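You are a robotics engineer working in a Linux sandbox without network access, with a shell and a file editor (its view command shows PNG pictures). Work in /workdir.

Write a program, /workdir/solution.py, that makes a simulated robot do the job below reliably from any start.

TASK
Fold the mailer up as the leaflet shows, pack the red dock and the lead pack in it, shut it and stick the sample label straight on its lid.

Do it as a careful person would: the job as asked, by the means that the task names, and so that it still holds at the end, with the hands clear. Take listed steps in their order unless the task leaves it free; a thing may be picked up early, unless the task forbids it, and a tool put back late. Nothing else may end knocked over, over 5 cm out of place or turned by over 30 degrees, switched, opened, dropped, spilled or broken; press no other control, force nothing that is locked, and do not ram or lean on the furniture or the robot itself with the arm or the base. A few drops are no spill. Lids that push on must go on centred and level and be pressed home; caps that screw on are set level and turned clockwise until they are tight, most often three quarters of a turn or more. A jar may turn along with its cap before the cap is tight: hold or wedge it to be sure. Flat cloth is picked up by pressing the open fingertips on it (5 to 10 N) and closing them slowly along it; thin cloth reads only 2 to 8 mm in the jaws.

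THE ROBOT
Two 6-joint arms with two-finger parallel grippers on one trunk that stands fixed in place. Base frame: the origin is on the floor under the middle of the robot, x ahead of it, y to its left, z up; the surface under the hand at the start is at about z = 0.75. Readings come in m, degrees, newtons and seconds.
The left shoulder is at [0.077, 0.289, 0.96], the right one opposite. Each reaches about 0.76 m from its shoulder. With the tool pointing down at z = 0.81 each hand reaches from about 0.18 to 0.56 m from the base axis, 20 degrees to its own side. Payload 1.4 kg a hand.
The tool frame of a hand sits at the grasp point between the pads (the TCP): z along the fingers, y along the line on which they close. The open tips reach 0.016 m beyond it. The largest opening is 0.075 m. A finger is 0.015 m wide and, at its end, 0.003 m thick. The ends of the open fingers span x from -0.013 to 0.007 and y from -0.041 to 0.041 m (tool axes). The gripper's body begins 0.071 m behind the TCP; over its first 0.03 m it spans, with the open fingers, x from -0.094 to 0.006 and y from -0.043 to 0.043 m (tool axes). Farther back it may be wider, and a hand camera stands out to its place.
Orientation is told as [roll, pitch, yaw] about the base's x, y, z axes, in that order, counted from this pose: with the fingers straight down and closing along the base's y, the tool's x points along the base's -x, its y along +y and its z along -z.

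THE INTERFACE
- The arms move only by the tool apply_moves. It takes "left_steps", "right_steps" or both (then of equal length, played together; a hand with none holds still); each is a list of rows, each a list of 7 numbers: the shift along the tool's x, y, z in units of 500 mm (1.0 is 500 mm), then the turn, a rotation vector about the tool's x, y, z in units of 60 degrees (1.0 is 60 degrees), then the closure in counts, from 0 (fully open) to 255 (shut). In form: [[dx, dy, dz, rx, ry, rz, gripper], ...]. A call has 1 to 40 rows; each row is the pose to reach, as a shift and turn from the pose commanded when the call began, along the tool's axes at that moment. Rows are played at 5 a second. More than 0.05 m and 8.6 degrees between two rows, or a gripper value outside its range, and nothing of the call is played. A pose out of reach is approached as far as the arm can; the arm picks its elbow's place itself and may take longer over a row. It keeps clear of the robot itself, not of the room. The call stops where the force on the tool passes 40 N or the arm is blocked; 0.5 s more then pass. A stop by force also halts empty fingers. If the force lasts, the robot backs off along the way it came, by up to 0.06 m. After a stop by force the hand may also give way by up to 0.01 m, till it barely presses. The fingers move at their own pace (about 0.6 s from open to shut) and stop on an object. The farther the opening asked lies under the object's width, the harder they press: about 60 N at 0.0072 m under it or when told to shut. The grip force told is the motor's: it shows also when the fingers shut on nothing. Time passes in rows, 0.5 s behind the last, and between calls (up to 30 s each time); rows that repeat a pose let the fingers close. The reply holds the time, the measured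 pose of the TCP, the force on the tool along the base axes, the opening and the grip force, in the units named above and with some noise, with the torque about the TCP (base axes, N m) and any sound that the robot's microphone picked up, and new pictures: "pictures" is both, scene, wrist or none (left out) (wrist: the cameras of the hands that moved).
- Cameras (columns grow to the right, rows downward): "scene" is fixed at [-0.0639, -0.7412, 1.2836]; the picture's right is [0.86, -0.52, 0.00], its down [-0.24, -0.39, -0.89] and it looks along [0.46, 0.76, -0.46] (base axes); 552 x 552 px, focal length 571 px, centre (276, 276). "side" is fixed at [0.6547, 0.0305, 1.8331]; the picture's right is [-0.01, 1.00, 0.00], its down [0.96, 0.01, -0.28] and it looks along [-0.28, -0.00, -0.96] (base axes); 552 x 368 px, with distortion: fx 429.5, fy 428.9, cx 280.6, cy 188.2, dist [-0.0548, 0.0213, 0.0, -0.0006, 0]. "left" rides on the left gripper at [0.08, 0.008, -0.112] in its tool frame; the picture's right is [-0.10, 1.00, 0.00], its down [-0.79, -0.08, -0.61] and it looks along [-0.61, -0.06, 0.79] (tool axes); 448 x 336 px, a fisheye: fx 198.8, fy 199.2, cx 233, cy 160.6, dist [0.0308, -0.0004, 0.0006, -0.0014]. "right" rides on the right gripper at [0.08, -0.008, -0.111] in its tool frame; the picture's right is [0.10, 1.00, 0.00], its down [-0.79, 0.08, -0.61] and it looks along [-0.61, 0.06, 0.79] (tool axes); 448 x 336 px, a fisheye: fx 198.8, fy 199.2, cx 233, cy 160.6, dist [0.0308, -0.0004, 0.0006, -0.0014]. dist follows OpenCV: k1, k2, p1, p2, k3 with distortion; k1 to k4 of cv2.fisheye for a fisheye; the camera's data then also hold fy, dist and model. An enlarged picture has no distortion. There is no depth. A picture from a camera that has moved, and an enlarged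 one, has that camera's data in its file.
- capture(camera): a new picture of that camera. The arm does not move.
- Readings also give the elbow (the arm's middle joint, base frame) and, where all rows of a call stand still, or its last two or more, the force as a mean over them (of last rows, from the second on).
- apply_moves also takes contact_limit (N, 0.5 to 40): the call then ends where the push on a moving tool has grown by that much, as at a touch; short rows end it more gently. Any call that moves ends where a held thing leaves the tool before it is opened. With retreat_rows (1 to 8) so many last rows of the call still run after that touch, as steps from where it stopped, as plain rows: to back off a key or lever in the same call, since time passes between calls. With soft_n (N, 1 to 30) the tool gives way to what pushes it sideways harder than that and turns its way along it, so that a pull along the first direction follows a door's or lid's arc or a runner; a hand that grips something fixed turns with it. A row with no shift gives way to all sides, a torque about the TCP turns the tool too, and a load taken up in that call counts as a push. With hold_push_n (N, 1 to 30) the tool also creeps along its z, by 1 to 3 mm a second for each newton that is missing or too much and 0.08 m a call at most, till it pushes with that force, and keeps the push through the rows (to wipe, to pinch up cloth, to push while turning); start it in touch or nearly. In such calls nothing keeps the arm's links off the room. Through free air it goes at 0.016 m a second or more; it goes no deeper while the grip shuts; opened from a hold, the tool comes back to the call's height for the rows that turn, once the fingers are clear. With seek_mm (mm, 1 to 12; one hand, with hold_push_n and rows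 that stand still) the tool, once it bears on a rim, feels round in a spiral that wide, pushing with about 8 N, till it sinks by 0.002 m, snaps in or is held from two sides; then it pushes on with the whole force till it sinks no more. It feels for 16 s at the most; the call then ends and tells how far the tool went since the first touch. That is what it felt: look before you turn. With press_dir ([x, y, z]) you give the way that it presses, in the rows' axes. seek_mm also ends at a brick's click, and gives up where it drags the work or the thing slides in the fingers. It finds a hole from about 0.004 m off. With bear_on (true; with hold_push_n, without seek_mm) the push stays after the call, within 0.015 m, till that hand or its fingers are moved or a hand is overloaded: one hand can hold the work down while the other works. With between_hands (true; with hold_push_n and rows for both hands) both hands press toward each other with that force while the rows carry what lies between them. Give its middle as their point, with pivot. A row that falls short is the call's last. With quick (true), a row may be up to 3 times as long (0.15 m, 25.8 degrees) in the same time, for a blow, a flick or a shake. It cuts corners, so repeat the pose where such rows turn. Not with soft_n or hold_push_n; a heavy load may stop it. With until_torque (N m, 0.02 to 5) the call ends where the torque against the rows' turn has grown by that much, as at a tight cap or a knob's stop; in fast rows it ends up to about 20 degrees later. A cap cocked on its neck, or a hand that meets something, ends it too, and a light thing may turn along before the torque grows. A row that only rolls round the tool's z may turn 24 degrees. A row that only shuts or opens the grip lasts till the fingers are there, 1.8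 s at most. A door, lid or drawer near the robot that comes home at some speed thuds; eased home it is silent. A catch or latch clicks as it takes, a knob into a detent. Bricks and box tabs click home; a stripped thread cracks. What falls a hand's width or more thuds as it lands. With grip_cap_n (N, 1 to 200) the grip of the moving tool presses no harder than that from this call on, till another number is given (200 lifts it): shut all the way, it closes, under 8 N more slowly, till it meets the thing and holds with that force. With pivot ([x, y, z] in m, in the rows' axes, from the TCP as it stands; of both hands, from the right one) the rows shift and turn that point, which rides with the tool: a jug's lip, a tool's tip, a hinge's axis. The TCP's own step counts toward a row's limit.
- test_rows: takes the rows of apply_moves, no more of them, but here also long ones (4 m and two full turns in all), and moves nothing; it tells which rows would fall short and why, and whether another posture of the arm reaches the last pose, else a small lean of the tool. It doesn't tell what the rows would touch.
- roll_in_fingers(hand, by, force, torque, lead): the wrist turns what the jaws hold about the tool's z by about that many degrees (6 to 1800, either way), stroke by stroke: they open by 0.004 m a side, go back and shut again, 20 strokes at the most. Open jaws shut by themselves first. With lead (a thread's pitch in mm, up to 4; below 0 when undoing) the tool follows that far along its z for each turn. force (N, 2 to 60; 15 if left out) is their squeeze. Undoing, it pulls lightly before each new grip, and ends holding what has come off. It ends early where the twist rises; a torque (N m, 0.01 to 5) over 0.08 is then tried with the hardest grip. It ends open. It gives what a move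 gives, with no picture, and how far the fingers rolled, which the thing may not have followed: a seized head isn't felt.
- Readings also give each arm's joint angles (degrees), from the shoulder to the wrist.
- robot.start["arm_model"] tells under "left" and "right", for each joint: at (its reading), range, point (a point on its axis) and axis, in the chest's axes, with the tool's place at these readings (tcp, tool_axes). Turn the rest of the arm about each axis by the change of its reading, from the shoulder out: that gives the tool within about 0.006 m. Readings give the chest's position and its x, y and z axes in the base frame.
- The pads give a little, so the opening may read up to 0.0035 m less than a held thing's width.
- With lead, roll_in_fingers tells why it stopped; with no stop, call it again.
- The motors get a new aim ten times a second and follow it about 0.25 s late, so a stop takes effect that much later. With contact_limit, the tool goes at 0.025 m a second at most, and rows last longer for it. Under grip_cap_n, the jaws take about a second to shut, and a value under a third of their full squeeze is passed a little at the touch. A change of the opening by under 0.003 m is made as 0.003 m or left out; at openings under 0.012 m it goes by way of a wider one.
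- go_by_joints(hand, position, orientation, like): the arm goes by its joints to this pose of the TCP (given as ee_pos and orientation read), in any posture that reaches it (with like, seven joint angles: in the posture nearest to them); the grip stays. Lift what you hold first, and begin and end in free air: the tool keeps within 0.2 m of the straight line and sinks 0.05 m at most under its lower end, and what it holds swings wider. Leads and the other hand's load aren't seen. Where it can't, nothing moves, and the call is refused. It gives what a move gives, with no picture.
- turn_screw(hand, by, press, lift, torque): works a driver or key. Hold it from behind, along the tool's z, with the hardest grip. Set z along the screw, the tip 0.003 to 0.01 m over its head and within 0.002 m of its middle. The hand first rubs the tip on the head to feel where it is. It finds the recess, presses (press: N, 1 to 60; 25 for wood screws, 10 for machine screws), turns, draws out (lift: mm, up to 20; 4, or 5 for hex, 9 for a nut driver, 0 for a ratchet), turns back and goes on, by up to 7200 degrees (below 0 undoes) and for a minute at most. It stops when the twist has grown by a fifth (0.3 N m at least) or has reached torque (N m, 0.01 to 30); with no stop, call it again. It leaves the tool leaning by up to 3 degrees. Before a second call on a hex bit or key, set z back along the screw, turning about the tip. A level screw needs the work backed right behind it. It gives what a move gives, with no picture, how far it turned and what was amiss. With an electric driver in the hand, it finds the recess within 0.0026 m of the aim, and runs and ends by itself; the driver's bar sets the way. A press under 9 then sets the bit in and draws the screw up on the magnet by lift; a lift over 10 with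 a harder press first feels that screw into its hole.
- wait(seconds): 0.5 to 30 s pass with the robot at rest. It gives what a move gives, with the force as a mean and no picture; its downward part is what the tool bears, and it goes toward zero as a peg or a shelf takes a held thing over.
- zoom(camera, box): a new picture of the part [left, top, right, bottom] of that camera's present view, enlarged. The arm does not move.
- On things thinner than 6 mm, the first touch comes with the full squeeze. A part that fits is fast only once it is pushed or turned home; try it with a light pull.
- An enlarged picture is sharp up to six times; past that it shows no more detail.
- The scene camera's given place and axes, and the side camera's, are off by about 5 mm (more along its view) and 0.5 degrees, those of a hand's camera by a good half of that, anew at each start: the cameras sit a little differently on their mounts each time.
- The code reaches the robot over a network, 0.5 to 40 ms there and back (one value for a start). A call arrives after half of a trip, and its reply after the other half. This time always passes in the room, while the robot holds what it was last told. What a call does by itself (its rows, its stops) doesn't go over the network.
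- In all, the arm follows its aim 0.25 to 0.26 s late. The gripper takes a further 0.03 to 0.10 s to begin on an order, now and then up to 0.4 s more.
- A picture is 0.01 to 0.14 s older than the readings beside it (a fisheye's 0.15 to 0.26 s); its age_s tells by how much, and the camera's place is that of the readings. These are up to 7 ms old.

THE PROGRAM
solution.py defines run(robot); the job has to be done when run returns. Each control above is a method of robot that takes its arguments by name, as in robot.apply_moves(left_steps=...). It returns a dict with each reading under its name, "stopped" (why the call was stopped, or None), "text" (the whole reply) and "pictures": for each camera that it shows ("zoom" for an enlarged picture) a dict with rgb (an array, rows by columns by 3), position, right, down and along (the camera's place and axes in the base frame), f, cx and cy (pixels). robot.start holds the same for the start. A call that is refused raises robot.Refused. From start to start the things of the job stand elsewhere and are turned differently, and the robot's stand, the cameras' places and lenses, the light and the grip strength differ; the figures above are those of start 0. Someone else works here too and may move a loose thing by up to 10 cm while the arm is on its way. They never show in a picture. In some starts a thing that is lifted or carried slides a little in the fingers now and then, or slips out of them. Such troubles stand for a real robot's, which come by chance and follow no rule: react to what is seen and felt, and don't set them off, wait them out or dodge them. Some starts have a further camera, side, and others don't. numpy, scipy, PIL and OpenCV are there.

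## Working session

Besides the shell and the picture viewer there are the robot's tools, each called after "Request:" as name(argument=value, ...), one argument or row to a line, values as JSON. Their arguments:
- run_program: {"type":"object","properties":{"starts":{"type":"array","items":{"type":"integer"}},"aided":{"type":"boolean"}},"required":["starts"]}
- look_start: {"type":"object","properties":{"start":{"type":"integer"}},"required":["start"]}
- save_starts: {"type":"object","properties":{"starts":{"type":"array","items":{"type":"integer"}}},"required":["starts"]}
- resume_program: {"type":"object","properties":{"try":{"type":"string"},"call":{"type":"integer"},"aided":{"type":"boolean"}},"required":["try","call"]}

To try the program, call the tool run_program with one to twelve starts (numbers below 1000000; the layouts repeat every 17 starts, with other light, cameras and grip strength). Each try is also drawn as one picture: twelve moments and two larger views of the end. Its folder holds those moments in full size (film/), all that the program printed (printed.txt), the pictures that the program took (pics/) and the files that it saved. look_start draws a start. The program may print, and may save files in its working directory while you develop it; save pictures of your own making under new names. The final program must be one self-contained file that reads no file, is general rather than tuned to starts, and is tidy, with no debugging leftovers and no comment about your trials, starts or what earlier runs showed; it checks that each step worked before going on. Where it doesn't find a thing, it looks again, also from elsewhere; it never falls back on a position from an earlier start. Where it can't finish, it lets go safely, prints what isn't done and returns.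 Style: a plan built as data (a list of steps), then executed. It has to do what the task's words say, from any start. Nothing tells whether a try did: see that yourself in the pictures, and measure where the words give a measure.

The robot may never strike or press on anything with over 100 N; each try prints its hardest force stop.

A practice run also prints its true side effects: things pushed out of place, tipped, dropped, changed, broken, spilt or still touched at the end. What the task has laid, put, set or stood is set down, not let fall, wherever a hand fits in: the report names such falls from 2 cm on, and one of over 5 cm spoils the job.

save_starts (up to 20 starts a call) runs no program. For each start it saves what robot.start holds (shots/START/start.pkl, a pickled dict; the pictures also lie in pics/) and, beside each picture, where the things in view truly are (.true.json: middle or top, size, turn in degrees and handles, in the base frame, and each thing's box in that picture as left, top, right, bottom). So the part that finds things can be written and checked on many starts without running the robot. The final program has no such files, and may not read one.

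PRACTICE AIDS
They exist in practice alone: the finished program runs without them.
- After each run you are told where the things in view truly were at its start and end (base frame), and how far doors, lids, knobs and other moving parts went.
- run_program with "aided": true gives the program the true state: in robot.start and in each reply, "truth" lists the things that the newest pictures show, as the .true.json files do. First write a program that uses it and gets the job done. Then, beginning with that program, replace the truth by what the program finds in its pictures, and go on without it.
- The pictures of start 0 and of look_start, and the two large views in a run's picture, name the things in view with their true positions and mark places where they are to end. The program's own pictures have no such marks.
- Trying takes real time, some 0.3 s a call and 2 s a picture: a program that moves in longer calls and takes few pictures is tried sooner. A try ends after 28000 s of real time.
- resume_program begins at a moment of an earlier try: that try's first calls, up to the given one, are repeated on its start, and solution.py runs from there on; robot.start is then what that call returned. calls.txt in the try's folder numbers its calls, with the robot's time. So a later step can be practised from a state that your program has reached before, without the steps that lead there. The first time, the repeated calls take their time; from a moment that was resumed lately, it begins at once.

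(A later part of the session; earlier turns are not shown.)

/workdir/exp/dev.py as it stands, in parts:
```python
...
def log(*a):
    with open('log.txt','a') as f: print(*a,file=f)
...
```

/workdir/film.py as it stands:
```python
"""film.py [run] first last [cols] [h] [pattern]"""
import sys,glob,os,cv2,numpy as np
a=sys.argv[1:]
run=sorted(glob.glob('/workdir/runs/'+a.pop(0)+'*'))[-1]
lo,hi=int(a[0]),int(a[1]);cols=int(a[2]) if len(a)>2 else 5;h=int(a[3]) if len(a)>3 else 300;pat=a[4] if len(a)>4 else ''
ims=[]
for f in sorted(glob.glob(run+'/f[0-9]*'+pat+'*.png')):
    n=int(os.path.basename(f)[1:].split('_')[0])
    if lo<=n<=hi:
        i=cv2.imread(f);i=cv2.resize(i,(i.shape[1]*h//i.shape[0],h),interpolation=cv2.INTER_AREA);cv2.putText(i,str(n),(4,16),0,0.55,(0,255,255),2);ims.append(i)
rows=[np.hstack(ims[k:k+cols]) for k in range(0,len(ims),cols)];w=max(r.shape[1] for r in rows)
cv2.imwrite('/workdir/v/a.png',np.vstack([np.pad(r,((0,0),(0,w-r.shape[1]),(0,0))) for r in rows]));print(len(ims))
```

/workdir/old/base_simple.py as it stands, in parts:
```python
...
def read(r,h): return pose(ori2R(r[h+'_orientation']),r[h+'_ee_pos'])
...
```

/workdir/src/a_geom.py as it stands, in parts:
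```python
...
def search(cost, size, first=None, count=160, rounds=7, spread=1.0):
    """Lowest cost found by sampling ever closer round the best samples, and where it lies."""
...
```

```bash
cd /workdir && cat src/k_pack.py src/l_label.py
```

```text
# ---------------------------------------------------------------- packing
# Where the fingertips take a thing, its width there, the force of the grip, and its seat in the mailer.
Load = namedtuple('Load', 'spot width force seat')
LOADS = {'pack': Load(mm(-10, 0, 10), 0.036, 14, mm(5, -24, 0)), 'dock': Load(mm(-11, 0, 25), 0.04, 25, mm(5, 26, 0))}
PACKING_LEAN = 26


def taking(arm, T, name, lean):
    load = LOADS[name]

    def at(height, slack, **more):
        return key(load.spot + height * EZ, rot(-EY, lean) @ DOWN, load.width + slack, half=NO_PUSH, **more)
    parts = ([at(0.075, 0.024)], [at(0.04, 0.024, step=0.012), at(0, 0.024)], [], [at(0.02, -0.01), at(0.085, -0.01, step=0.014)])
    return Stroke(arm, T, parts, ([6 * EX], ()), (name, 'tray', 'bench'), reach=0.045)


def take(rig, name):
    """The hand looks at the thing from right above it, and takes it across its short side, leaning as it must in the mailer if it can."""
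    room, load, T = rig.room, LOADS[name], located(rig, name)
    room.things.pop(name, None)
    for lean in (PACKING_LEAN, 12, -2, -16):
        if (stroke := best_of([taking(arm, T @ flat_pose(0, 0, turn, 0), name, lean) for arm in rig.arms.values() for turn in (0, 180)], room)).tight < 0.8:
            break
    else:
        forget(room, name)
        raise NoRoom('no hand gets at the ' + name)
    arm = stroke.arm
    log('   plan', arm.hand, lean, round(stroke.tight, 2), stroke.x.round(1))  # DEV
    rig.clear_way(rig.other(arm), stroke.bodies())
    stroke.come(rig)
    stroke.frame = found_again(room, close_up(rig, arm, apply(T, load.spot * EZ)), name, stroke.frame)
    stroke.meet(rig)
    rig.settle(arm, 0.0025, 1)
    rig.grip(arm, load.width - 0.01, load.force)
    arm.load = name, lean
    forget(room, name)
    stroke.leave(rig)
    check_load(rig, arm)


def check_load(rig, arm):
    rig.flush()
    name = arm.load[0]
    log('   load', round(arm.width * 1e3, 1), rig.reply[arm.hand + '_gripper_force'])  # DEV
    if arm.width < arm.opening + 0.002:
        arm.load = None
        rig.grip(arm, OPEN)
        raise Trouble('the %s is not in the hand' % name)


def carrier(rig, name):
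    return next((arm for arm in rig.arms.values() if arm.load and arm.load[0] == name), None)


def putting(arm, T, name, lean):
    """The thing comes in from the side, is set down and let go."""
    load = LOADS[name]

    def at(height, slack=-0.01, aside=0, **more):
        return key(load.spot + [0, aside, height], rot(-EY, lean) @ DOWN, load.width + slack, half=NO_PUSH, **more)
    parts = ([at(0.088, aside=0.12 * arm.s * (lean == PACKING_LEAN)), at(0.085, step=0.02)], [at(0.012, step=0.012)], [at(-0.004, step=0.004)],
             [at(-0.002, 0.009), at(-0.002, 0.009), at(0.085, 0.009, step=0.014)])
    return Stroke(arm, T, parts, ([1 * EX], ()), ('bench',))


def packing(arm, room, name):
    return putting(arm, room.M @ shift(LOADS[name].seat), name, PACKING_LEAN)


def putting_aside(arm, room):
    """Puts the load on a free place of the bench that the hand reaches at ease, turned away from its shoulder."""
    yaw, reach = (v.ravel() for v in np.meshgrid(np.arange(-60, 61, 5), np.arange(0.3, 0.46, 0.03)))
    T = flat_pose(*CHAIN[arm.hand][0][0, :2], yaw) @ shift(reach[:, None] * EX)
    slabs = np.array([BODY['trunk'], *room.things.values(), block(room.M @ shift(0.05 * EX), 0.24, 0.2, 0, 0.1)])
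    free = np.minimum(room.free_bench(T[:, :3, 3]), slab_distances(slabs, T[:, :3, 3]).min(0))
    bare = copy.copy(room)
    bare.M = None
    tight = np.max([stroke.tightness(np.zeros((len(T), 1)), bare, moves=T).max(0)
                    for stroke in (putting(arm, np.eye(4), *arm.load), taking(arm, np.eye(4), arm.load[0], PACKING_LEAN))], 0)
    return putting(arm, T[(np.minimum(free, 0.075) - abs(yaw) / 6000 - 0.03 * tight ** 4).argmax()], *arm.load)


def set_down(rig, stroke, into_mailer=False):
    arm, name = stroke.arm, stroke.arm.load[0]
    log('   plan', arm.hand, round(stroke.tight, 2), stroke.x.round(1))  # DEV
    rig.clear_way(rig.other(arm), stroke.bodies())
    stroke.come(rig)
    check_load(rig, arm)
    if into_mailer:
        stroke.sight(rig)
    stroke.meet(rig)
    stroke.work(rig)
    arm.load = None
    stroke.leave(rig)
    note_thing(rig.room, name, stroke.frame)
    rig.grip(arm, OPEN)


def pack(rig, name):
    """A thing that had to be taken with another lean is first set down where it can be taken anew."""
    if not carrier(rig, name):
        take(rig, name)
    room, arm = rig.room, carrier(rig, name)
    if arm.load[1] != PACKING_LEAN:
        return set_down(rig, putting_aside(arm, room).choose(room))
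    stroke = packing(arm, room, name).choose(room)
    if stroke.tight < 0.9 or not make_room(rig, [stroke], stroke.tight):
        set_down(rig, stroke, True)


def look_inside(rig):
    """Notes what lies in its place in the mailer, clear of the wings and the tuck."""
    look(rig)
    room, clues = rig.room, look_down(rig, rig.room.M, 0.02)
    for name in LOADS:
        if not carrier(rig, name) and (T := find_thing(clues, name)) is not None:
            log('   inside', name, ((inv(room.M) @ T)[:2, 3] * 1e3).round(1), yaw_of(inv(room.M) @ T).round(1))  # DEV
            note_thing(room, name, T)
            room.packed.discard(name)
            if (abs(apply(inv(room.M) @ T, SHAPES[name]) - mm(7, 0, 0))[:, :2] < mm(46, 63)).all():
                room.packed.add(name)
                forget(room, name)


def look_at_lid(rig):
    """The open box's rim can pass for a shut lid, but not while the dock is to be seen."""
    room = rig.room
    look(rig)
    if room.folds['lid'] > 80 and find_thing(look_down(rig, room.M, 0.02), 'dock') is not None:
        room.folds['lid'], room.worked = 0.0, dict(SHUT_LID)
        look(rig)


# ---------------------------------------------------------------- the label
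LABEL, LABEL_SEAT, ON_FEEDER = tier(80, 60, 0)[[0, 1, 3, 2]], shift(mm(0, -20, 65.2)), shift(mm(0, 0, 75))
# A grasp of the label's end tells the camera's side, and how the fingers are turned on the label.
LABEL_GRASPS = [(camera, turn) for camera in (1, -1) for turn in (0, 15, -15, 30, -30)]


def fit_label(clues, T, spread):
    """The label's pose near T, from its outline in the pictures, or None. spread tells how far it may be shifted (mm) and turned."""
    def placed(x):
        return T @ pose(rv(np.radians((x * spread)[3:])), (x * spread)[:3] / 1000)

    def misfit(x, view, rays):
        corners = apply(placed(x), LABEL) - view.T[:3, 3]
        sides, middle = unit(np.cross(corners, np.roll(corners, -1, 0))), corners.mean(0)
        return 1000 * norm(T[:3, 3] - view.T[:3, 3]) * ((rays @ sides.T * -np.sign(sides @ middle)).max(1) + 0.5 / view.f[0])

    def fit(seen):
        x = np.zeros(6)
        for loss in ('soft_l1', 'cauchy'):
            x = least_squares(lambda x: np.concatenate([0.3 * x] + [misfit(x, *s) for s in seen]), x, loss=loss, f_scale=0.5, max_nfev=15).x
        return x
    seen = []
    for c in clues:
        expected, found = c.view.project(apply(T, LABEL)), [(0.55, None)]
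        area = cv2.contourArea(np.float32(expected)) + 1
        for outline in outlines(c, sheets):
            if 0.6 < cv2.contourArea(outline) / area < 1.5 and norm(outline.mean(0) - expected.mean(0)) ** 2 < area:
                sight = c.view, c.view.rays(outline[np.linspace(0, len(outline) - 1, 80).astype(int)]) @ c.view.T[:3, :3].T
                found.append((np.exp(-misfit(fit([sight]), *sight) ** 2).mean(), sight))
        log('   label fits', np.round(sorted(f[0] for f in found), 2))  # DEV
        seen += filter(None, [max(found, key=lambda f: f[0])[1]])
    if seen: log('   label', (fit(seen) * spread).round(1))  # DEV
    return placed(fit(seen)) if seen else None


def label_key(grasp, slope, x, z, opening=SHUT, **more):
    """The lower fingertip at x and z from the middle of the label's near end."""
    camera, turn = grasp
    axes = rot(EY, slope) @ rot(EZ, turn) @ pointing(EX, camera * EY)
    return key(mm(x - 40, 0, z), axes, opening, finger=-np.sign(axes[2, 1]), half=NO_PUSH, **more)


def peeling(arm, T, grasp, slope):
    """The lower finger gets under the label's free end and lifts it as the jaws shut; then the hand peels it off."""
    wide = max(0.034, 0.016 / np.cos(np.radians(slope)))

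    def at(*place, **more):
        return label_key(grasp, slope, *place, folds=SHUT_LID, **more)
    lifting = [at(0, z, opening, back=-0.012, step=0.003) for z, opening in np.linspace([0, wide - 0.004], [6, 0.02], 2 + (wide > 0.04))]
    parts = ([at(-6, -3, wide, back=0.038)], [at(-6, -3, wide, back=-0.012), lifting[0]],
             lifting[1:] + [at(11, 3, 0.008, step=0.003), at(13, 6, step=0.002), at(13, 6)]
             + [at(13 + 0.3 * h, 6 + h, step=0.004) for h in (12, 25, 40, 55, 85)], [at(38, 98)])
    return Stroke(arm, T, parts, ([2.5 * EY], ()), ('label', 'feeder'), reach=0.05)


def laying(arm, room, grasp):
    """The label's far end meets the lid first, and the hand swings down about it."""
    def at(angle, *opening, **more):
        x, _, z = rot(EY, angle) @ (-66.5 * EX)
        return label_key(grasp, 54, 80 + x, z, *opening, folds=SHUT_LID, **more)
    parts = ([at(62, moved=shift(0.025 * EZ))], [], [at(angle, step=0.004) for angle in (62, 48, 34, 20, 6)],
             [at(6, 0.012, moved=shift(mm(x, 0, z)), step=0.004) for x, z in ((0, 0), (0, 0), (-18, 1), (-34, 24), (-38, 65))])
    return Stroke(arm, room.M @ LABEL_SEAT, parts, ([8 * EY], ()), ('lid',))


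def label_ways(rig):
    """For each grasp: what it costs to peel the label with it, the way to do so, the way to lay it, and the grasp."""
    room, T = rig.room, located(rig, 'label') @ ON_FEEDER
    arm, ways = nearest_arm(rig, T), []
    for grasp in LABEL_GRASPS:
        peels = {slope: peeling(arm, T, grasp, slope).choose(room) for slope in (42, 58, 70)}
        costs = {slope: peel.cost + max(grasp[1] / 55, -grasp[1] / 90) ** 2 + ((slope - 42) / 70) ** 2 for slope, peel in peels.items()}
        slope = min(costs, key=costs.get)
        peels[slope].slope = slope  # DEV
        ways.append((costs[slope], peels[slope], laying(arm, room, grasp).choose(room), grasp))
    return ways


def peel_label(rig):
    """The hand looks at the label from close by before it takes it."""
    room, (_, stroke, lay, grasp) = rig.room, min(label_ways(rig), key=lambda way: way[0] + way[2].cost)
    arm = stroke.arm
    if max(stroke.tight, lay.tight) > 0.9:
        forget(room, 'label')
        raise NoRoom('no hand gets the label onto the lid')
    log('   plan', arm.hand, grasp, stroke.slope, round(stroke.tight, 2), stroke.x.round(1))  # DEV
    rig.clear_way(rig.other(arm), stroke.bodies())
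    stroke.come(rig)
    clues = close_up(rig, arm, stroke.frame[:3, 3])
    stroke.frame = fit_label(clues, found_again(room, clues, 'label', room.places['label']) @ ON_FEEDER, (6, 6, 5, 1, 1, 5))
    if stroke.frame is None:
        raise Trouble('the label cannot be made out')
    stroke.meet(rig)
    rig.settle(arm, 0.002, 2)
    arm.load = 'label', grasp
    forget(room, 'label')
    stroke.work(rig)
    stroke.leave(rig)


def pinning(arm, room):
    """Ways to pin the label on the lid, while the fingers that laid it pull free of its glue."""
    spot, strokes = apply(LABEL_SEAT, mm(16, 0, 0)), []
    for lean, swing in ((0.8, 0), (0.8, 70), (0.8, -70), (0.3, 0)):
        def at(height, **more):
            return key(spot + height * EZ, at_ease(arm, room.M, spot, lean) @ rot(EZ, swing), folds=SHUT_LID, **more)
        parts = ([at(0.03, back=0.05), at(0.01)], [at(0, push=-1.5 * EZ, step=0.0016), at(0, push=-9 * EZ)], [], [at(0.01, step=0.004), at(0.03, back=0.05)])
        strokes.append(Stroke(arm, room.M, parts, (0.7 * ANY_WAY, ()), NAMES, [mm(7, 0, 0), mm(0, 8, 0)]))
    return strokes


def stick_label(rig):
    room = rig.room
    if not carrier(rig, 'label'):
        peel_label(rig)
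    arm = carrier(rig, 'label')
    stroke = laying(arm, room, arm.load[1]).choose(room)
    hold = best_of(pinning(rig.other(arm), room), room, Sweep(stroke.bodies()[:, stroke.leaves:]))
    log('   plan', arm.hand, round(stroke.tight, 2), stroke.x.round(1), round(hold.tight, 2), hold.x.round(1))  # DEV
    rig.clear_way(hold.arm, stroke.bodies())
    stroke.begin(rig)
    stroke.work(rig)
    arm.load = None
    with contextlib.suppress(Trouble):
        hold.begin(rig)
        rig.flush()
    snap(rig)  # DEV
    stroke.leave(rig)
    rig.flush()
    snap(rig)  # DEV
    hold.leave(rig)


def return_label(rig, arm):
    stroke = laying(arm, rig.room, arm.load[1])
    stroke.frame, stroke.touching = rig.room.places['feeder'] @ ON_FEEDER, ('feeder',)
    stroke.choose(rig.room).come(rig)
    stroke.work(rig)
    arm.load = None
    stroke.leave(rig)


def dabbing(arm, room):
    """The fingertips press the label down spot by spot, from its far end on."""
    axes, spots = at_ease(arm, room.M, np.zeros(3)), [apply(room.label, mm(x, y, 0)) for x in (30, 10, -10, -30) for y in (0, 20, -20)]
    dabs = [key(spot + height * EZ, axes, push=-push * EZ, step=step)
            for spot in spots for height, push, step in ((0.009, 0, 0.01), (0, 1.5, 0.0016), (0, 4, 1), (0, 7, 1), (0, 7, 1), (0.009, 0, 0.004))]
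    parts = [key(spots[0] + height * EZ, axes) for height in (0.06, 0.03)], dabs, [], [key(spots[-1] + 0.06 * EZ, axes, step=0.015)]
    return Stroke(arm, room.M, parts, (0.4 * ANY_WAY, ()), ('lid', 'tuck', 'front', 'back', 'wing left', 'wing right'))


def press_label(rig):
    perform_alone(rig, [dabbing(arm, rig.room) for arm in rig.arms.values()])
    rig.flush()
    rig.room.pressed = True


def look_at_label(rig):
    room = rig.room
    look(rig)
    T = fit_label(look_down(rig, room.M, 0.065), room.M @ LABEL_SEAT, (15, 15, 2, 1, 3, 15))
    room.label = None if T is None else flat_pose(*(inv(room.M) @ T)[:2, 3], yaw_of(inv(room.M) @ T), LABEL_SEAT[2, 3])


def to_pack(rig):
    first, second = (packing(nearest_arm(rig, located(rig, name)), rig.room, name).choose(rig.room) for name in LOADS)
    return [first], [[second]]


def to_finish(rig):
    ways, later = label_ways(rig), copy.copy(rig.room)
    later.folds = {**later.folds, 'lid': 7, 'tuck': 85}
    lays = [lay for cost, _, lay, _ in ways if cost < min(way[0] for way in ways) + 0.25]
    return lays, [[shutting(arm, later, arm.s * EY) for arm in rig.arms.values()], pinning(rig.other(lays[0].arm), later)[::3]]


def place_mailer(rig, purpose):
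    """While its front wall is still a handle, the mailer goes where it leaves room round the things and for the strokes of that purpose."""
    (strokes, also), room = purpose(rig), copy.copy(rig.room)
    room.things = {**room.things, **{name: block(T, 0.15, 0.11, -0.05, 0.15) for name, T in room.places.items() if name != 'tray'}}
    M, lowest, staying = best_place(room, strokes, min(stroke.tight for stroke in strokes), also, 2.2)
    if lowest < staying - 2.5:
        carry(rig, M)
    else:
        room.placed.add(purpose.__name__)
```

```bash
cd /workdir && cat src/g_zsurvey.py src/g_acalib.py; for s in 64 69; do grep -v 'stops so\|^    ' runs/083_start$s/log.txt | sed -n '/## pack the pack/,/## place the mailer for the label/p' | cut -c1-100; done
```

```text
# ---------------------------------------------------------------- the other things
# Each has a frame on the bench, with x along its long side.
def tier(length, width, z):
    return np.array([[x * length / 2, y * width / 2, z] for x in (-1, 1) for y in (-1, 1)]) / 1000


def reds(view):
    return [view.smooth[..., 0] > level * view.smooth[..., 1:].max(-1) + 5 for level in (1.25, 1.55, 1.9)]


def whites(view):
    low, high = view.smooth.min(-1), view.smooth.max(-1)
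    return [(low > level) & (low > 0.72 * high) for level in (70, 100, 130, 160, 195)]


def sheets(view):
    """What is white, with and without narrow strips, such as the feeder's shiny bar."""
    masks, width = whites(view), 2 * round(0.0045 * view.f[0] / max(view.T[2, 3] - TABLE_Z - 0.06, 0.08)) + 1
    for mask in map(np.uint8, masks[:]):
        cv2.drawContours(mask, cv2.findContours(mask, cv2.RETR_EXTERNAL, cv2.CHAIN_APPROX_NONE)[0], -1, 1, cv2.FILLED)
        disc = cv2.getStructuringElement(cv2.MORPH_ELLIPSE, (width, width))
        masks.append(mask & cv2.dilate(cv2.morphologyEx(mask, cv2.MORPH_OPEN, disc), np.ones((3, 3)), iterations=width // 12) > 0)
    return masks


def tint(view, T, xs, ys, z):
    return view.colours(view.project(apply(T, [mm(x, y, z) for x in xs for y in ys]))).mean(0) + 1


def too_brown(view, T):
    """Card in warm light comes near the dock's hue, but not near its depth."""
    red, green, _ = tint(view, T, (-15, 0, 15), (-8, 8), 35)
    return 1.0 if red < 1.7 * green else -0.001


def lacks_stripe(view, T):
    """The pack's top is white but for a deep blue end."""
    _, green, blue = tint(view, T, (-32, -18), (-9, 0, 9), 23) / tint(view, T, (-8, 20), (-12, 12), 23)
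    return 0.005 * max(1.55 - blue / green, 0)


def off_feeder(view, T):
    """The label lies on a dark feeder, and the end with the bar code stands out, toward the worker."""
    bars, gap_in_text, feeder = (tint(view, T, xs, range(-16, 17, 2), 75).sum() for xs in ((-23, -20, -17), (17, 20, 23), (52, 60, 68)))
    return 0.001 * (bars > gap_in_text) + (feeder > 0.5 * gap_in_text or T[:2, 0] @ T[:2, 3] < 0)


# The corners of each thing, and the looks that it may have: an outline in some colours, and what speaks against it.
SHAPES = {'tray': np.r_[tier(196, 106, 0), tier(196, 106, 12)], 'pack': np.r_[tier(70, 36, 3), tier(70, 36, 23)],
          'dock': np.r_[tier(60, 40, 9), tier(55, 30, 43)[:2], tier(55, 29, 52)[2:]], 'label': tier(80, 60, 75)}
LOOKS = {'dock': [(SHAPES['dock'], reds, too_brown)], 'label': [(SHAPES['label'], sheets, off_feeder)],
         'pack': [(tier(49, 36, 23) + mm(10.5, 0, 0), whites, lacks_stripe), (tier(70, 36, 22), whites, lambda *_: 0.0018)]}
TRAY_MASK = np.pad(np.ones((39, 21)), ((10, 10), (19, 19)))


def outlines(clue, masks):
    found = []
    for mask in masks(clue.view):
        mask = cv2.morphologyEx(np.uint8(mask & (clue.maps[..., 2] > 0)), cv2.MORPH_CLOSE, np.ones((3, 3)))
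        found += cv2.findContours(cv2.morphologyEx(mask, cv2.MORPH_OPEN, np.ones((3, 3))), cv2.RETR_EXTERNAL, cv2.CHAIN_APPROX_NONE)[0]
    return [outline[:, 0] for outline in found if len(outline) > 40]


def fit_outline(view, outline, corners):
    """The place of a convex thing that would show that outline, and the misfit (m)."""
    eye, rays = view.T[:3, 3], view.rays(outline[::len(outline) // 80 + 1]) @ view.T[:3, :3].T
    middle = view.on_plane(outline.mean(0), TABLE_Z + corners[:, 2].mean())
    if not (-0.1 < middle[0] < 0.85 and abs(middle[1]) < 0.8) or rays[:, 2].max() > -0.15:
        return None, 1.0
    across, distance = pointing(middle - eye, view.T[:3, 0]), norm(middle - eye)

    def flat(rays):
        rays = rays @ across
        return distance * rays[:, :2] / rays[:, 2:]

    def placed(x):
        return flat_pose(*x) @ shift(-corners.mean(0) * [1, 1, 0])

    def hull(x):
        return ConvexHull(flat(apply(placed(x), corners) - eye))

    def misfit(x):
        sides = hull(x).equations
        return (seen @ sides[:, :2].T + sides[:, 2]).max(1) + 0.5 * distance / view.f[0]
    seen = flat(rays)
    if not 0.6 < cv2.contourArea(np.float32(1000 * seen)) / 1e6 / hull([*middle[:2], 45]).volume < 1.6:
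        return None, 1.0
    firsts = sorted(([*middle[:2], yaw] for yaw in range(-180, 180, 24)), key=lambda x: np.minimum(abs(misfit(x)), 0.008).mean())
    fit = min((least_squares(misfit, x, x_scale=[1, 1, 1500], loss='cauchy', f_scale=0.001, max_nfev=12) for x in firsts[:3]), key=lambda fit: fit.cost)
    return placed(fit.x), np.minimum(abs(fit.fun), 0.005).mean()


def find_thing(clues, name):
    """Where the pictures show a thing best, or None."""
    found = [(0.0038, None)]
    for c in clues:
        for corners, masks, doubt in LOOKS[name]:
            for outline in outlines(c, masks):
                T, misfit = fit_outline(c.view, outline, corners)
                if T is not None:
                    found += [(misfit + norm(T[:3, 3] - c.view.T[:3, 3]) / c.view.f[0] + doubt(c.view, place), place)
                              for place in (T, T @ turn_about(corners.mean(0), EZ, 180))]
    log('   find', name, round(min(f[0] for f in found) * 1e3, 1))  # DEV
    return min(found, key=lambda f: f[0])[1]


def note_thing(room, name, T):
    """The arms keep off the room beside the robot that lies farther out than the feeder: it is not looked at."""
    room.places[name] = T
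    length, width, height = SHAPES[name].max(0)
    room.things[name] = block(T, 2 * length + 0.004, 2 * width + 0.004, -0.05, height + 0.003)
    if name == 'label':
        room.places['feeder'], room.things['feeder'] = T, block(T @ shift(mm(43, 0, 0)), 0.118, 0.12, -0.05, 0.075)
        room.unseen = block(shift([T[0, 3] - 0.65, max(T[1, 3] + 0.12, 0.375) + 0.5, 0]), 1, 1, 0, 2)


def map_bench(room, clues):
    """How far each spot of the bench lies from its edge and from all that stands on it."""
    grid = BENCH_CORNER + BENCH_CELL * np.stack(np.meshgrid(np.arange(120), np.arange(200), [0], indexing='ij'), -1)[:, :, 0]
    _, bench, clear, *_ = np.stack([c.at(c.view.project(grid)) for c in clues], 1)
    under = slab_distances(PANEL_SLABS @ inv(all_poses(room.M, room.folds)), grid).min(0) < 0.012
    free = cv2.morphologyEx(np.uint8((bench * clear).any(0) | under), cv2.MORPH_OPEN, np.ones((3, 3)))
    labels = cv2.connectedComponents(free)[1]
    free, within = labels == np.median(labels[under]), np.zeros_like(free)
    cv2.fillConvexPoly(within, cv2.convexHull(np.argwhere(free.T)), 1)
    free = cv2.morphologyEx(within & (free | ~clear.any(0)), cv2.MORPH_CLOSE, np.ones((5, 5)))
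    room.bench = BENCH_CELL * (cv2.distanceTransform(free, cv2.DIST_L2, 3) - cv2.distanceTransform(1 - free, cv2.DIST_L2, 3))


def overview(rig, swing=0):
    """Pictures of the whole bench from both raised hands and from the fixed cameras."""
    for arm in rig.arms.values():
        with contextlib.suppress(Trouble):
            rig.travel(arm, home_pose(arm) @ pose(rot(EZ, swing * arm.s), np.zeros(3)), None if arm.load else OPEN)
            rig.calm(arm)
    views = [rig.hand_view(arm) for arm in rig.arms.values()]
    for camera, known in rig.fixed.items():
        views.append(View(rig.call('capture', camera=camera)['pictures'][camera]))
        views[-1].T = known.T
    return [clues_of(rig, view) for view in views]


def survey(rig):
    if rig.room.M is None:
        return
    room, clues = rig.room, overview(rig, 25) + overview(rig, -15)
    tray, score = find_flat([c.view for c in clues], TRAY_MASK, 0.008, is_green, lambda rgb: is_card(rgb) | is_bench(rgb))
    if score > 0.35:
        note_thing(room, 'tray', tray)
    for name in LOOKS:
        if name not in room.packed and (T := find_thing(clues, name)) is not None:
            note_thing(room, name, T)
    if room.bench is None:
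        map_bench(room, clues)


def close_up(rig, arm, point, radius=0.07):
    """A hand's picture, whole and enlarged round a point."""
    rig.calm(arm)
    whole = rig.hand_view(arm)
    clues = [clues_of(rig, view) for view in (whole, rig.hand_view(arm, box_round(whole, point, radius)))]
    dump(rig, 'close', clues, truth=rig.reply.get('truth'))  # DEV
    return clues


def look_down(rig, T, height, radius=0.065):
    """Close pictures from above of what stands at T and is so high."""
    arm = nearest_arm(rig, T)
    arm = rig.other(arm) if arm.load else arm
    if not rig.other(arm).load and (above := rig.free_pose(arm, T @ pose(DOWN, mm(20, 0, 190)))) is not None:
        with contextlib.suppress(Trouble):
            rig.clear_way(rig.other(arm), arm.bodies(above, OPEN, NO_PUSH))
            rig.travel(arm, above)
    return close_up(rig, arm, apply(T, height * EZ), radius)


def located(rig, name):
    """Where a thing is. If that is not known, the hands look round anew, then closely at the tray and all over the bench."""
    room = rig.room
    if name not in room.places:
        survey(rig)
    spots = [room.places['tray'][:2, 3]] if name in LOADS and 'tray' in room.places else []
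    for x, y in spots + [(x, y) for y in (-0.42, -0.25, -0.08, 0.08, 0.25, 0.42) for x in (0.32, 0.48)]:
        if name not in room.places and (T := find_thing(look_down(rig, flat_pose(x, y, 0), 0.02, 0.11), name)) is not None:
            note_thing(room, name, T)
    if name not in room.places:
        raise Trouble('the %s is not to be seen' % name)
    return room.places[name]


def forget(room, name):
    room.places.pop(name, None)
    room.things.pop(name, None)


def found_again(room, clues, name, expected):
    """A thing's exact place in close pictures, if that is about where it was expected."""
    if (T := find_thing(clues, name)) is None:
        forget(room, name)
        raise Trouble('the %s is gone' % name)
    T = T @ flat_pose(0, 0, 180 * (T[:3, 0] @ expected[:3, 0] < 0), 0)
    log('   close', ((inv(expected) @ T)[:2, 3] * 1e3).round(1), yaw_of(inv(expected) @ T).round(1))  # DEV
    note_thing(room, name, T)
    if max(np.divide(gap(T, expected), (0.02, 20))) > 1:
        raise Trouble('the %s is not where it was' % name)
    return T


def nearest_arm(rig, T):
    return min(rig.arms.values(), key=lambda arm: norm(T[:3, 3] - CHAIN[arm.hand][0][0]))
# ---------------------------------------------------------------- calibration on the flat blank
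TIP_BOX = (170, 105, 296, 199)
TIP_CORNERS = np.array([mm(5.5, -38.8, -0.3), mm(5.5, 38.8, -0.3)])


def fingertips(arm, view):
    """The directions in which the camera sees both open fingertips, dark against card or bench: a list that is empty if it does not."""
    light, camera = view.smooth.max(-1), inv(arm.told) @ view.told
    h, w = light.shape
    dark = (light < 0.5 * np.percentile(light[:h // 3], 60)) & ~is_bench(view.smooth)
    labels = cv2.connectedComponents(cv2.morphologyEx(dark.astype(np.uint8), cv2.MORPH_OPEN, np.ones((3, 3))))[1]
    fingers, tips = np.isin(labels, np.setdiff1d(labels[-5], [0])), []
    for half in (np.arange(w) < w / 2, np.arange(w) >= w / 2):
        v, u = np.nonzero(fingers & half)
        if len(v) < 500:
            return []
        tips.append([u[v < v.min() + 4].mean(), v.min() - 0.5])
    around, rays = view.colours(np.array(tips)[:, None] + [[0, -6], [-7, -4], [7, -4]]), view.rays(tips)
    off = rays - unit(apply(inv(camera), TIP_CORNERS))
    likely = (is_card(around) | is_bench(around)).all() and norm(off).max() < 0.1 and norm(off[0] - off[1]) < 0.05
    return [(arm, camera, rays)] * bool(likely)


def fit_arms(rig, sightings, tips, M):
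    """Fits joint offsets, camera mounts and the blank's pose to what the hands saw of the blank."""
    spread = np.r_[np.radians([1.5, 2, 2, 4, 4, 2]), np.radians([0.5] * 3), [0.005] * 3]

    def unpack(x):
        for k, arm in enumerate(rig.arms.values()):
            y = x[3 + 12 * k:15 + 12 * k] * spread
            arm.offset, arm.mount = y[:6], pose(rv(y[6:9]), y[9:])
        return M @ flat_pose(0.03 * x[0], 0.03 * x[1], 3 * x[2], 0)

    def misfit(x):
        blank, r = unpack(x), [x]
        for arm, q, lean, camera, on_blank, weight in sightings:
            seen, model = blank @ on_blank @ inv(camera) @ inv(arm.mount), arm.true_pose(q, lean)
            r += [weight * (seen - model)[:3, 3] / 0.0013, weight * log_rot(seen[:3, :3].T @ model[:3, :3]) / np.radians(0.25)]
        for arm, camera, rays in tips:
            r.append((unit(apply(inv(arm.mount @ camera), TIP_CORNERS)) - rays).ravel() / 0.001)
        return np.concatenate(r)
    fit = least_squares(misfit, np.zeros(27), loss='soft_l1', f_scale=2, max_nfev=15)
    return unpack(fit.x), misfit(fit.x)


def sighting(arm, view, M, weight=1.0):
    T = camera_from_blank(view, M)
    if T is None:
        return []
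    camera = inv(arm.told) @ view.told
    return [(arm, arm.q.copy(), arm.lean.copy(), camera, inv(M) @ T, weight)]


def home_pose(arm):
    return pose(tool_axes(0, 0, 15 * arm.s), [0.29, 0.28 * arm.s, 0.95])


CALIBRATION_POSES = [(40, 0, 100, 0, 0, 0), (20, 0, 55, 0, 0, 40), (-70, 0, 60, 10, -25, 70), (80, -30, 60, 0, -25, 20),
                     (20, 130, 70, -35, -10, -20), (0, 80, 60, 20, -10, -40)]


def fixed_views(rig):
    """Pictures from the fixed cameras, with the hands out of their way."""
    for arm in rig.arms.values():
        rig.travel(arm, home_pose(arm))
    rig.flush()
    return {camera: View(rig.call('capture', camera=camera)['pictures'][camera]) for camera in rig.robot.start['pictures'] if camera not in SIDE}


def card_moved(before, after):
    was, now = before.smooth, after.smooth
    return (is_card(was) & is_bench(now)).sum() > 120 and (is_bench(was) & is_card(now)).sum() > 120


def calibrate(rig):
    """The hands look at the flat blank from several sides, which tells where it lies and how far the arms' readings are off."""
    before = fixed_views(rig)
    M, score = find_flat(before.values(), blank_mask(0.005, 0.32), 0, is_card, is_bench)
    log('blank', round(score, 2))  # DEV
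    sightings, tips = [], []
    for arm in rig.arms.values():
        s = arm.s
        for k, (x, y, z, roll, pitch, yaw) in enumerate(CALIBRATION_POSES):
            T = rig.free_pose(arm, M @ pose(tool_axes(-s * roll, pitch, -s * yaw), mm(x, s * y, z)))
            if T is None:
                continue
            rig.travel(arm, T)
            rig.calm(arm)
            sightings += sighting(arm, rig.hand_view(arm), M)
            if k and not any(seen[0] is arm for seen in tips):
                tips += fingertips(arm, rig.hand_view(arm, TIP_BOX))
            if k == 0:
                M, _ = fit_arms(rig, sightings, tips, M)
        rig.travel(arm, home_pose(arm))
    rig.fixed = fixed_views(rig)
    if len(sightings) < 4 or any(card_moved(before[camera], view) for camera, view in rig.fixed.items()):
        raise Trouble('the blank was not seen lying still')
    M, r = fit_arms(rig, sightings, tips, M)
    log('cal', len(sightings), len(tips), np.sqrt((r[27:] ** 2).mean()), [(is_card(before[c].smooth) & is_bench(v.smooth)).sum() for c, v in rig.fixed.items()])  # DEV
    if r[27:].std() > 2:
        raise Trouble('the pictures of the blank do not agree')
    rig.room.M, rig.room.folds = M, dict.fromkeys(NAMES[1:], 0.0)
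    for view in rig.fixed.values():
        T = camera_from_blank(view, M, (14, 9, 6, 4, 3))
        log('fixed', T is not None)  # DEV
        view.T = view.T if T is None else T


## pack the pack
   plan right 26 0.0 [0.]
   find pack 2.0
   close [ 5.  -1.7] 1.3
   load 35.2 10.7
   plan right 0.31 [-1.]
   load 35.2 11.6
   near 0.82 [-0.2  0.1  0.4] [ 0.2 -0.6  0.1]
== @516 t872 q0.79/1 back=90 BEL=90 BER=90 front=90 FEL=90 FER=90 IL=90 IR=90 lid=-52 OL=90 OR=90 TL
   find pack 0.9
   inside pack [  4.6 -24.4] -177.4
   find dock 3.4
   inside dock [  12.9 -340.9] 90.8
## pack the dock
   plan right 26 0.0 [0.]
   find dock 0.6
   close [ -8.5 -12. ] -61.6
TROUBLE the dock is not where it was
== @528 t887 q0.79/1 back=90 BEL=90 BER=90 front=90 FEL=90 FER=90 IL=90 IR=90 lid=-52 OL=90 OR=90 TL
   find pack 1.0
   inside pack [  4.4 -23.9] -177.4
   find dock 3.3
   inside dock [  12.1 -339.9] 90.4
## pack the dock
   plan right 26 0.0 [0.]
   find dock 0.6
   close [ -9.4 -12.7] -61.8
TROUBLE the dock is not where it was
== @540 t902 q0.78/1 back=90 BEL=90 BER=90 front=90 FEL=90 FER=90 IL=90 IR=90 lid=-52 OL=90 OR=90 TL
   find pack 1.0
   inside pack [  5.8 -23.4] -177.6
   find dock 3.8
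## pack the dock
   plan right 26 0.0 [0.]
   find dock 0.2
   close [-1.7  2.3] 1.0
   load 41.0 20.9
   plan right 0.46 [0.7]
   load 41.0 20.3
   near 0.8 [-0.5  0.6  1.6] [-0.5 -0.4 -0.3]
== @562 t933 q0.75/1 back=90 BEL=90 BER=90 front=90 FEL=90 FER=90 IL=90 IR=90 lid=-53 OL=90 OR=90 TL
   find pack 0.9
   inside pack [  5.5 -23.8] -177.7
   find dock 0.2
   inside dock [ 8.3 26.1] 3.2
## place the mailer for the label
## pack the pack
   plan right 26 0.53 [-1.2]
   find pack 0.7
   close [ 0.2 -1.5] -0.1
   load 36.4 13.4
   plan right 0.16 [-0.6]
   load 36.4 13.4
   near 0.82 [-0.3 -0.2  0.1] [ 0.2 -0.2  0.4]
== @533 t912 q0.79/1 back=90 BEL=90 BER=90 front=90 FEL=90 FER=90 IL=90 IR=90 lid=-59 OL=90 OR=90 TL
   find pack 2.0
   inside pack [  9.1 -25.4] -3.2
   find dock 3.4
   inside dock [  33.9 -309. ] 134.9
## pack the dock
   plan right 26 0.0 [0.]
   find dock 0.6
   close [  2.6 -11.2] 39.1
TROUBLE the dock is not where it was
== @545 t926 q0.77/1 back=90 BEL=90 BER=90 front=90 FEL=90 FER=90 IL=90 IR=90 lid=-59 OL=90 OR=90 TL
   find pack 1.2
   inside pack [  9.2 -25.7] -3.6
   find dock 2.8
   inside dock [  31.6 -315.6] 175.6
## pack the dock
   plan right 26 0.0 [0.]
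   find dock 0.1
   close [-4.  -3.3] -0.2
   load 40.1 23.4
   plan right 0.0 [0.]
   load 40.1 23.3
   near 0.74 [-1.   1.2  0.8] [-0.8  0.3 -0. ]
== @569 t959 q0.79/1 back=90 BEL=90 BER=90 front=90 FEL=90 FER=90 IL=90 IR=90 lid=-59 OL=90 OR=90 TL
   find pack 2.9
   inside pack [  8.2 -27. ] -3.1
   find dock 0.3
   inside dock [ 5.3 22.8] -0.3
## place the mailer for the label
```

```bash
cd /workdir && for s in 58 59 60 61 62 64 68 69 71 73; do echo -n "$s: "; grep -v 'stops so\|^    ' runs/083_start$s/log.txt | sed -n '/## stick/,$p' | grep 'plan\|near\|label \[\|!' | cut -c1-60 | tr -s ' ' | tr -d '\n'; echo; done; grep -v 'stops so\|^    ' runs/083_start60/log.txt | sed -n '/## roll in the left/,/## kink the right/p' | cut -c1-130 | head -30
```

```text
58:  plan left (1, 0) 42 0.0 [0.] label [-1.2 0.6 1.5 -0.3 -1. 0.2] plan left 0.0 [0.] 0.02 [ 1.1 1.1 1.1 0.5 -0.3] near 0.63 [-2.9 0.9 0.1] [0.4 0.9 0.1] near 0.64 [-0.6 0.1 -0.4] [ 0.1 0.1 -0. ] label [ 2.9 1.4 1.6 -1.1 -1.6 -0. ] plan left 0.0 [0. 0. 0.] near 0.71 [-1.1 0.6 -0.5] [0.2 0.5 0.4] label [ 2.8 1. -0.4 0.1 -1.3 0.2]
59:  plan left (1, 0) 42 0.11 [0.8] label [-0. 0.3 0.2 0.3 -0.8 0.1] plan left 0.0 [0.] 0.15 [0.5 1.5 0.9 0.9 0.5] near 0.75 [-2.3 -2.8 2. ] [ 0.3 0.4 -0.8] near 0.68 [ 2.8 -2.9 3.5] [ 0.6 -0. -0.2] label [ 8.6 5.8 6.5 -0. 10.7 0.7] plan left 0.0 [0. 0. 0.] near 0.7 [-0.2 -0.6 2.5] [-0.6 -0. -0.6] label [ 6.8 5. -4. -0.3 -1.9 0.8]
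60:  plan left (1, 0) 42 0.0 [0.] label [ 0.4 0.1 0.2 -0.5 -1.1 0.4] plan left 0.0 [0.] 0.2 [ 1.7 0.5 1.6 1.3 -0.1] near 0.74 [-1.7 -0.4 1.6] [0.4 0.6 0.3] near 0.46 [ 0.7 -2.7 2.9] [ 3.1 0.2 -0.1] ! 642 left hand out of reach, approached as far as the ar label [ 4.2 0.9 -1.4 -1.1 -1.5 0.5] plan left 0.0 [0. 0. 0.] near 0.8 [-0.7 0.6 1.3] [0. 0.2 0.2] label [ 1.9 0.7 -0.7 -0.5 -1.5 0.3]
61:  plan left (-1, -30) 70 0.48 [-0.5] label [-0.3 0. 0.7 0.6 0.9 0.1] plan left 0.0 [0.] 0.0 [-0.4 0.1 0.6 0.5 -0.6] near 0.85 [-1.9 9.2 0.9] [0.1 0.5 2.8] near 0.54 [-0.4 5.1 5.1] [0.2 0.7 2.9] label [ 8. 15.1 -2.6 -0. -0.6 2.1] plan left 0.0 [0. 0. 0.] near 0.74 [-2.9 -2.6 2.1] [ 0.1 1. -1. ] label [ 7.9 16.2 -2.4 -0.2 -1.8 1.9]
62:  plan left (1, 0) 42 0.0 [0.] label [-1.1 0.8 1.3 -0.2 -0.7 0.4] plan left 0.0 [0.] 0.99 [ 0.5 -1.2 2.1 -0. -2.2] near 0.68 [-0.4 2.3 1.8] [ 0.2 0.3 -0.1] label [ 9.7 -2.5 5.5 -0.9 6.7 0. ] plan left 0.0 [0. 0. 0.] near 0.73 [1.2 1.2 2. ] [ 0.2 -1. -0.3] label [11.1 -3.3 -1. -2.1 -1.8 -0.6]
64:  plan left (1, 15) 58 0.11 [0.8] label [-0.3 0.2 0.3 -1. -1.4 0. ] plan left 0.0 [0.] 0.18 [ 2.1 -0.8 1.9 0.7 -1. ] near 0.75 [-1.6 0.4 -0.9] [ 0.4 0.3 -0.5] near 0.69 [0.1 1. 0.9] [ 0.3 -0. -0.5] label [ 6.1 -3.1 -0.2 -0.4 -1.7 0.5] plan left 0.0 [0. 0. 0.] near 0.87 [ 0.4 1.5 -0.5] [ 0.3 -0.3 -0.4] label [ 3.9 1.6 2.1 -0.7 -1.9 1. ]
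68:  plan left (1, 0) 42 0.0 [0.] label [-1.6 1. 1.6 -0.2 -0.9 0.1] plan left 0.0 [0.] 0.0 [ 0.8 0.9 0.9 0.4 -0.4] near 0.56 [-2.3 0.5 1.7] [ 0. 0.9 -0.2] near 0.74 [ 1.7 -1.1 3.6] [ 1.1 0.1 -0.2] label [ 9.5 -5.1 0.7 -1.2 -2.2 0.2] plan left 0.0 [0. 0. 0.] near 0.68 [-2. 4.1 2. ] [ 0.6 0.6 -0.6] label [ 9.7 -2.5 0.3 -1.3 -1.7 0.2]
69:  plan left (-1, 15) 70 0.0 [0.] label [ 2.3 4.4 -5.8 -0.4 0.4 0.3] plan left 0.09 [-0.1] 0.18 [ 0.7 1.2 0.4 1.6 -0. ] near 0.59 [-1.1 -2.5 -0.8] [0.8 0.6 0. ] near 0.78 [ 3.8 -1.4 4.9] [ 0. -0.1 -0.6] label [ 9.4 -6. 1.3 -0.3 -1.3 0.3] plan left 0.0 [0. 0. 0.] near 0.68 [-0.3 1.7 1.5] [0.5 0.4 0. ] label [11.2 0.7 6.8 -0.7 10.4 0.1] plan left 0.0 [0. 0. 0.] near 0.64 [-0.2 1.9 1.4] [0.3 0.1 0.3] label [11.3 0. -3.4 -0.6 -2.3 0.8]
71:  plan left (-1, -15) 70 0.24 [0.9] label [ 0.4 0.1 -0.8 0.2 0.1 -0.1] ! 640 stopped in row 3 (left hand): the held thing left t plan left 0.0 [0.] 0.06 [ 0.3 -0.1 0.4 0.5 -0.2] near 0.72 [-0.1 7.9 1.4] [0.6 0.8 1.6] near 0.37 [-0.5 3.5 2.8] [0.8 1.7 1.3] label [ 9.9 13.8 0.2 -0.9 -1. 1.7] plan left 0.0 [0. 0. 0.] near 0.76 [-3.4 0.1 1.9] [ 0.4 0.8 -0.7] label [ 9. 13.8 8.6 -0.4 9.5 1.6] plan left 0.0 [0. 0. 0.] near 0.84 [-1.9 0.9 1.2] [-0. -0.5 -0.1] label [ 8.1 13.4 -0.2 -0.4 -1.9 1.8]
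73:  plan left (1, 0) 70 0.01 [0.1] label [ 1.1 -1.1 -3.1 0.3 0.1 0.3] plan left 0.0 [0.] 0.22 [ 2.3 0.9 1.2 1.2 -0.7] near 0.62 [-3.1 -0.3 1.3] [ 0.7 -0. 0.5] near 0.46 [-0.3 -0.6 3.4] [ 1.7 -0.3 0.1] ! 735 left hand out of reach, approached as far as the ar label [-2. 1.9 11.8 -0.2 11.4 0.6] plan left 0.0 [0. 0. 0.] near 0.73 [ 6. 2.4 -1.1] [-0.2 -0.1 -0. ] label [-0. 2.2 -0.8 -0.7 -1.4 0.2]
## roll in the left wall
   plan left 3 0.93 [-2.2  2.1  1.8] 0.14 [ 0.5  0.4 -0.4  0.8  0.8]
   place 35.7 1.9 0.93 [0.392 0.036] -4
why left [-2.2  2.1  1.8]
  key 1 room 0.7 ball14@[-20. 273.  91.] strain 0.0  other 0.0
  key 2 room 0.9 ball16@[-25. 273.  89.] strain 0.0  other 0.0
  key 3 room 0.8 ball40@[-154.  197.   26.] strain 0.0  other 0.0
why right [ 0.5  0.4 -0.4  0.8  0.8]
TROUBLE there is no room for both hands
== @263 t462 q0.79/1 back=81 BEL=89 BER=88 front=88 FEL=90 FER=91 IL=18 lid=-51 WR=46 M 394 58 -2
## roll in the left wall
   plan left 3 0.91 [-2.1  2.3  1.7] 0.17 [ 0.5  0.4 -0.2  0.6  0.6]
   place 10.2 1.9 0.91 [0.43  0.029] 12
   plan left 0.0 [0.]
   near 0.81 [-0.3 -1.4 -0.7] [ 0.1 -0.1  0.1]
== @274 t484 q0.79/1 back=80 BEL=88 BER=88 front=86 FEL=90 FER=90 IL=18 lid=-51 WR=46 M 432 31 12
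   find dock 0.9
   find label 2.5
   find pack 2.0
## roll in the left wall
   plan left 0 0.23 [-0.4  1.6  0.1] 0.24 [ 0.3  0.6 -0.   0.2 -0.2]
   near 0.79 [-1.7  0.3 -0.9] [-0.2  0.1  0.2]
   near 0.67 [3.8 0.8 2.5] [0.4 1.3 0.4]
   near 0.64 [ 3.5 -0.2  3.1] [0.5 1.6 1.1]
   ! 317 heard: click
== @324 t561 q0.76/1 back=90 BEL=90 BER=88 front=90 FEL=90 FER=88 IL=90 lid=-53 OL=90 TL=90 WR=46 M 434 29 11
## kink the right flap
```

```bash
cd /workdir && cat > ends.py <<'E'
import glob,re,sys,numpy as np
for d in sorted(glob.glob('/workdir/runs/'+sys.argv[1]+'*')):
    L=open(d+'/log.txt').read();l=[x for x in L.split('\n') if x.startswith('END')]
    if not l: continue
    M=eval(re.search(r'M=(\(.*?\)|None)',l[0])[1]);T=re.search(r"'sample label', (\[.*?\]), (\S+?)\)",l[0])
    if M and T:
        a=np.radians(M[1]);p=(np.array(eval(T[1]))-M[0])*1e3
        print(d[-2:],np.round([p[0]*np.cos(a)+p[1]*np.sin(a),p[1]*np.cos(a)-p[0]*np.sin(a),p[2]]),(float(T[2])-M[1]+135)%90-45,re.findall(r'label (\[.*)',L)[-1:])
E
python3 ends.py 083; python3 ends.py 081; ls runs/083_start61/f*.png | wc -l;  ls runs/083_start61/f*.png | head -1
```

```text
58 [ -3. -19.  63.] 1.0 ['[ 2.8  1.  -0.4  0.1 -1.3  0.2]']
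59 [  2. -19.  63.] 1.0 ['[ 6.8  5.  -4.  -0.3 -1.9  0.8]']
60 [ -1. -19.  64.] 1.0 ['[ 1.9  0.7 -0.7 -0.5 -1.5  0.3]']
61 [ 1. -9. 63.] 2.0 ['[ 7.9 16.2 -2.4 -0.2 -1.8  1.9]']
62 [ 10. -19.  64.] 0.0 ['[11.1 -3.3 -1.  -2.1 -1.8 -0.6]']
64 [  4. -20.  63.] 1.0 ['[ 3.9  1.6  2.1 -0.7 -1.9  1. ]']
66 [120. 260.  74.] -28.0 []
68 [  3. -23.  64.] 0.0 ['[ 9.7 -2.5  0.3 -1.3 -1.7  0.2]']
69 [  7. -23.  64.] 1.0 ['[11.3  0.  -3.4 -0.6 -2.3  0.8]']
71 [ 3. -8. 63.] 1.0 ['[ 8.1 13.4 -0.2 -0.4 -1.9  1.8]']
73 [ -3. -18.  63.] 1.0 ['[-0.   2.2 -0.8 -0.7 -1.4  0.2]']
74 [-19. 427.  74.] -35.0 []
18
runs/083_start61/f686_scene.png
```

```bash
cd /workdir && rm -f v/a.png; ls runs/083_start61/f[0-9]*.png | sed 's/.*f\([0-9]*\)_.*/\1/' | tr '\n' ' '; python3 film.py 083_start61 695 720 4 330 scene
```

```text
686 688 690 692 694 696 698 700 702 704 710 712 714 716 718 724 726 10
```

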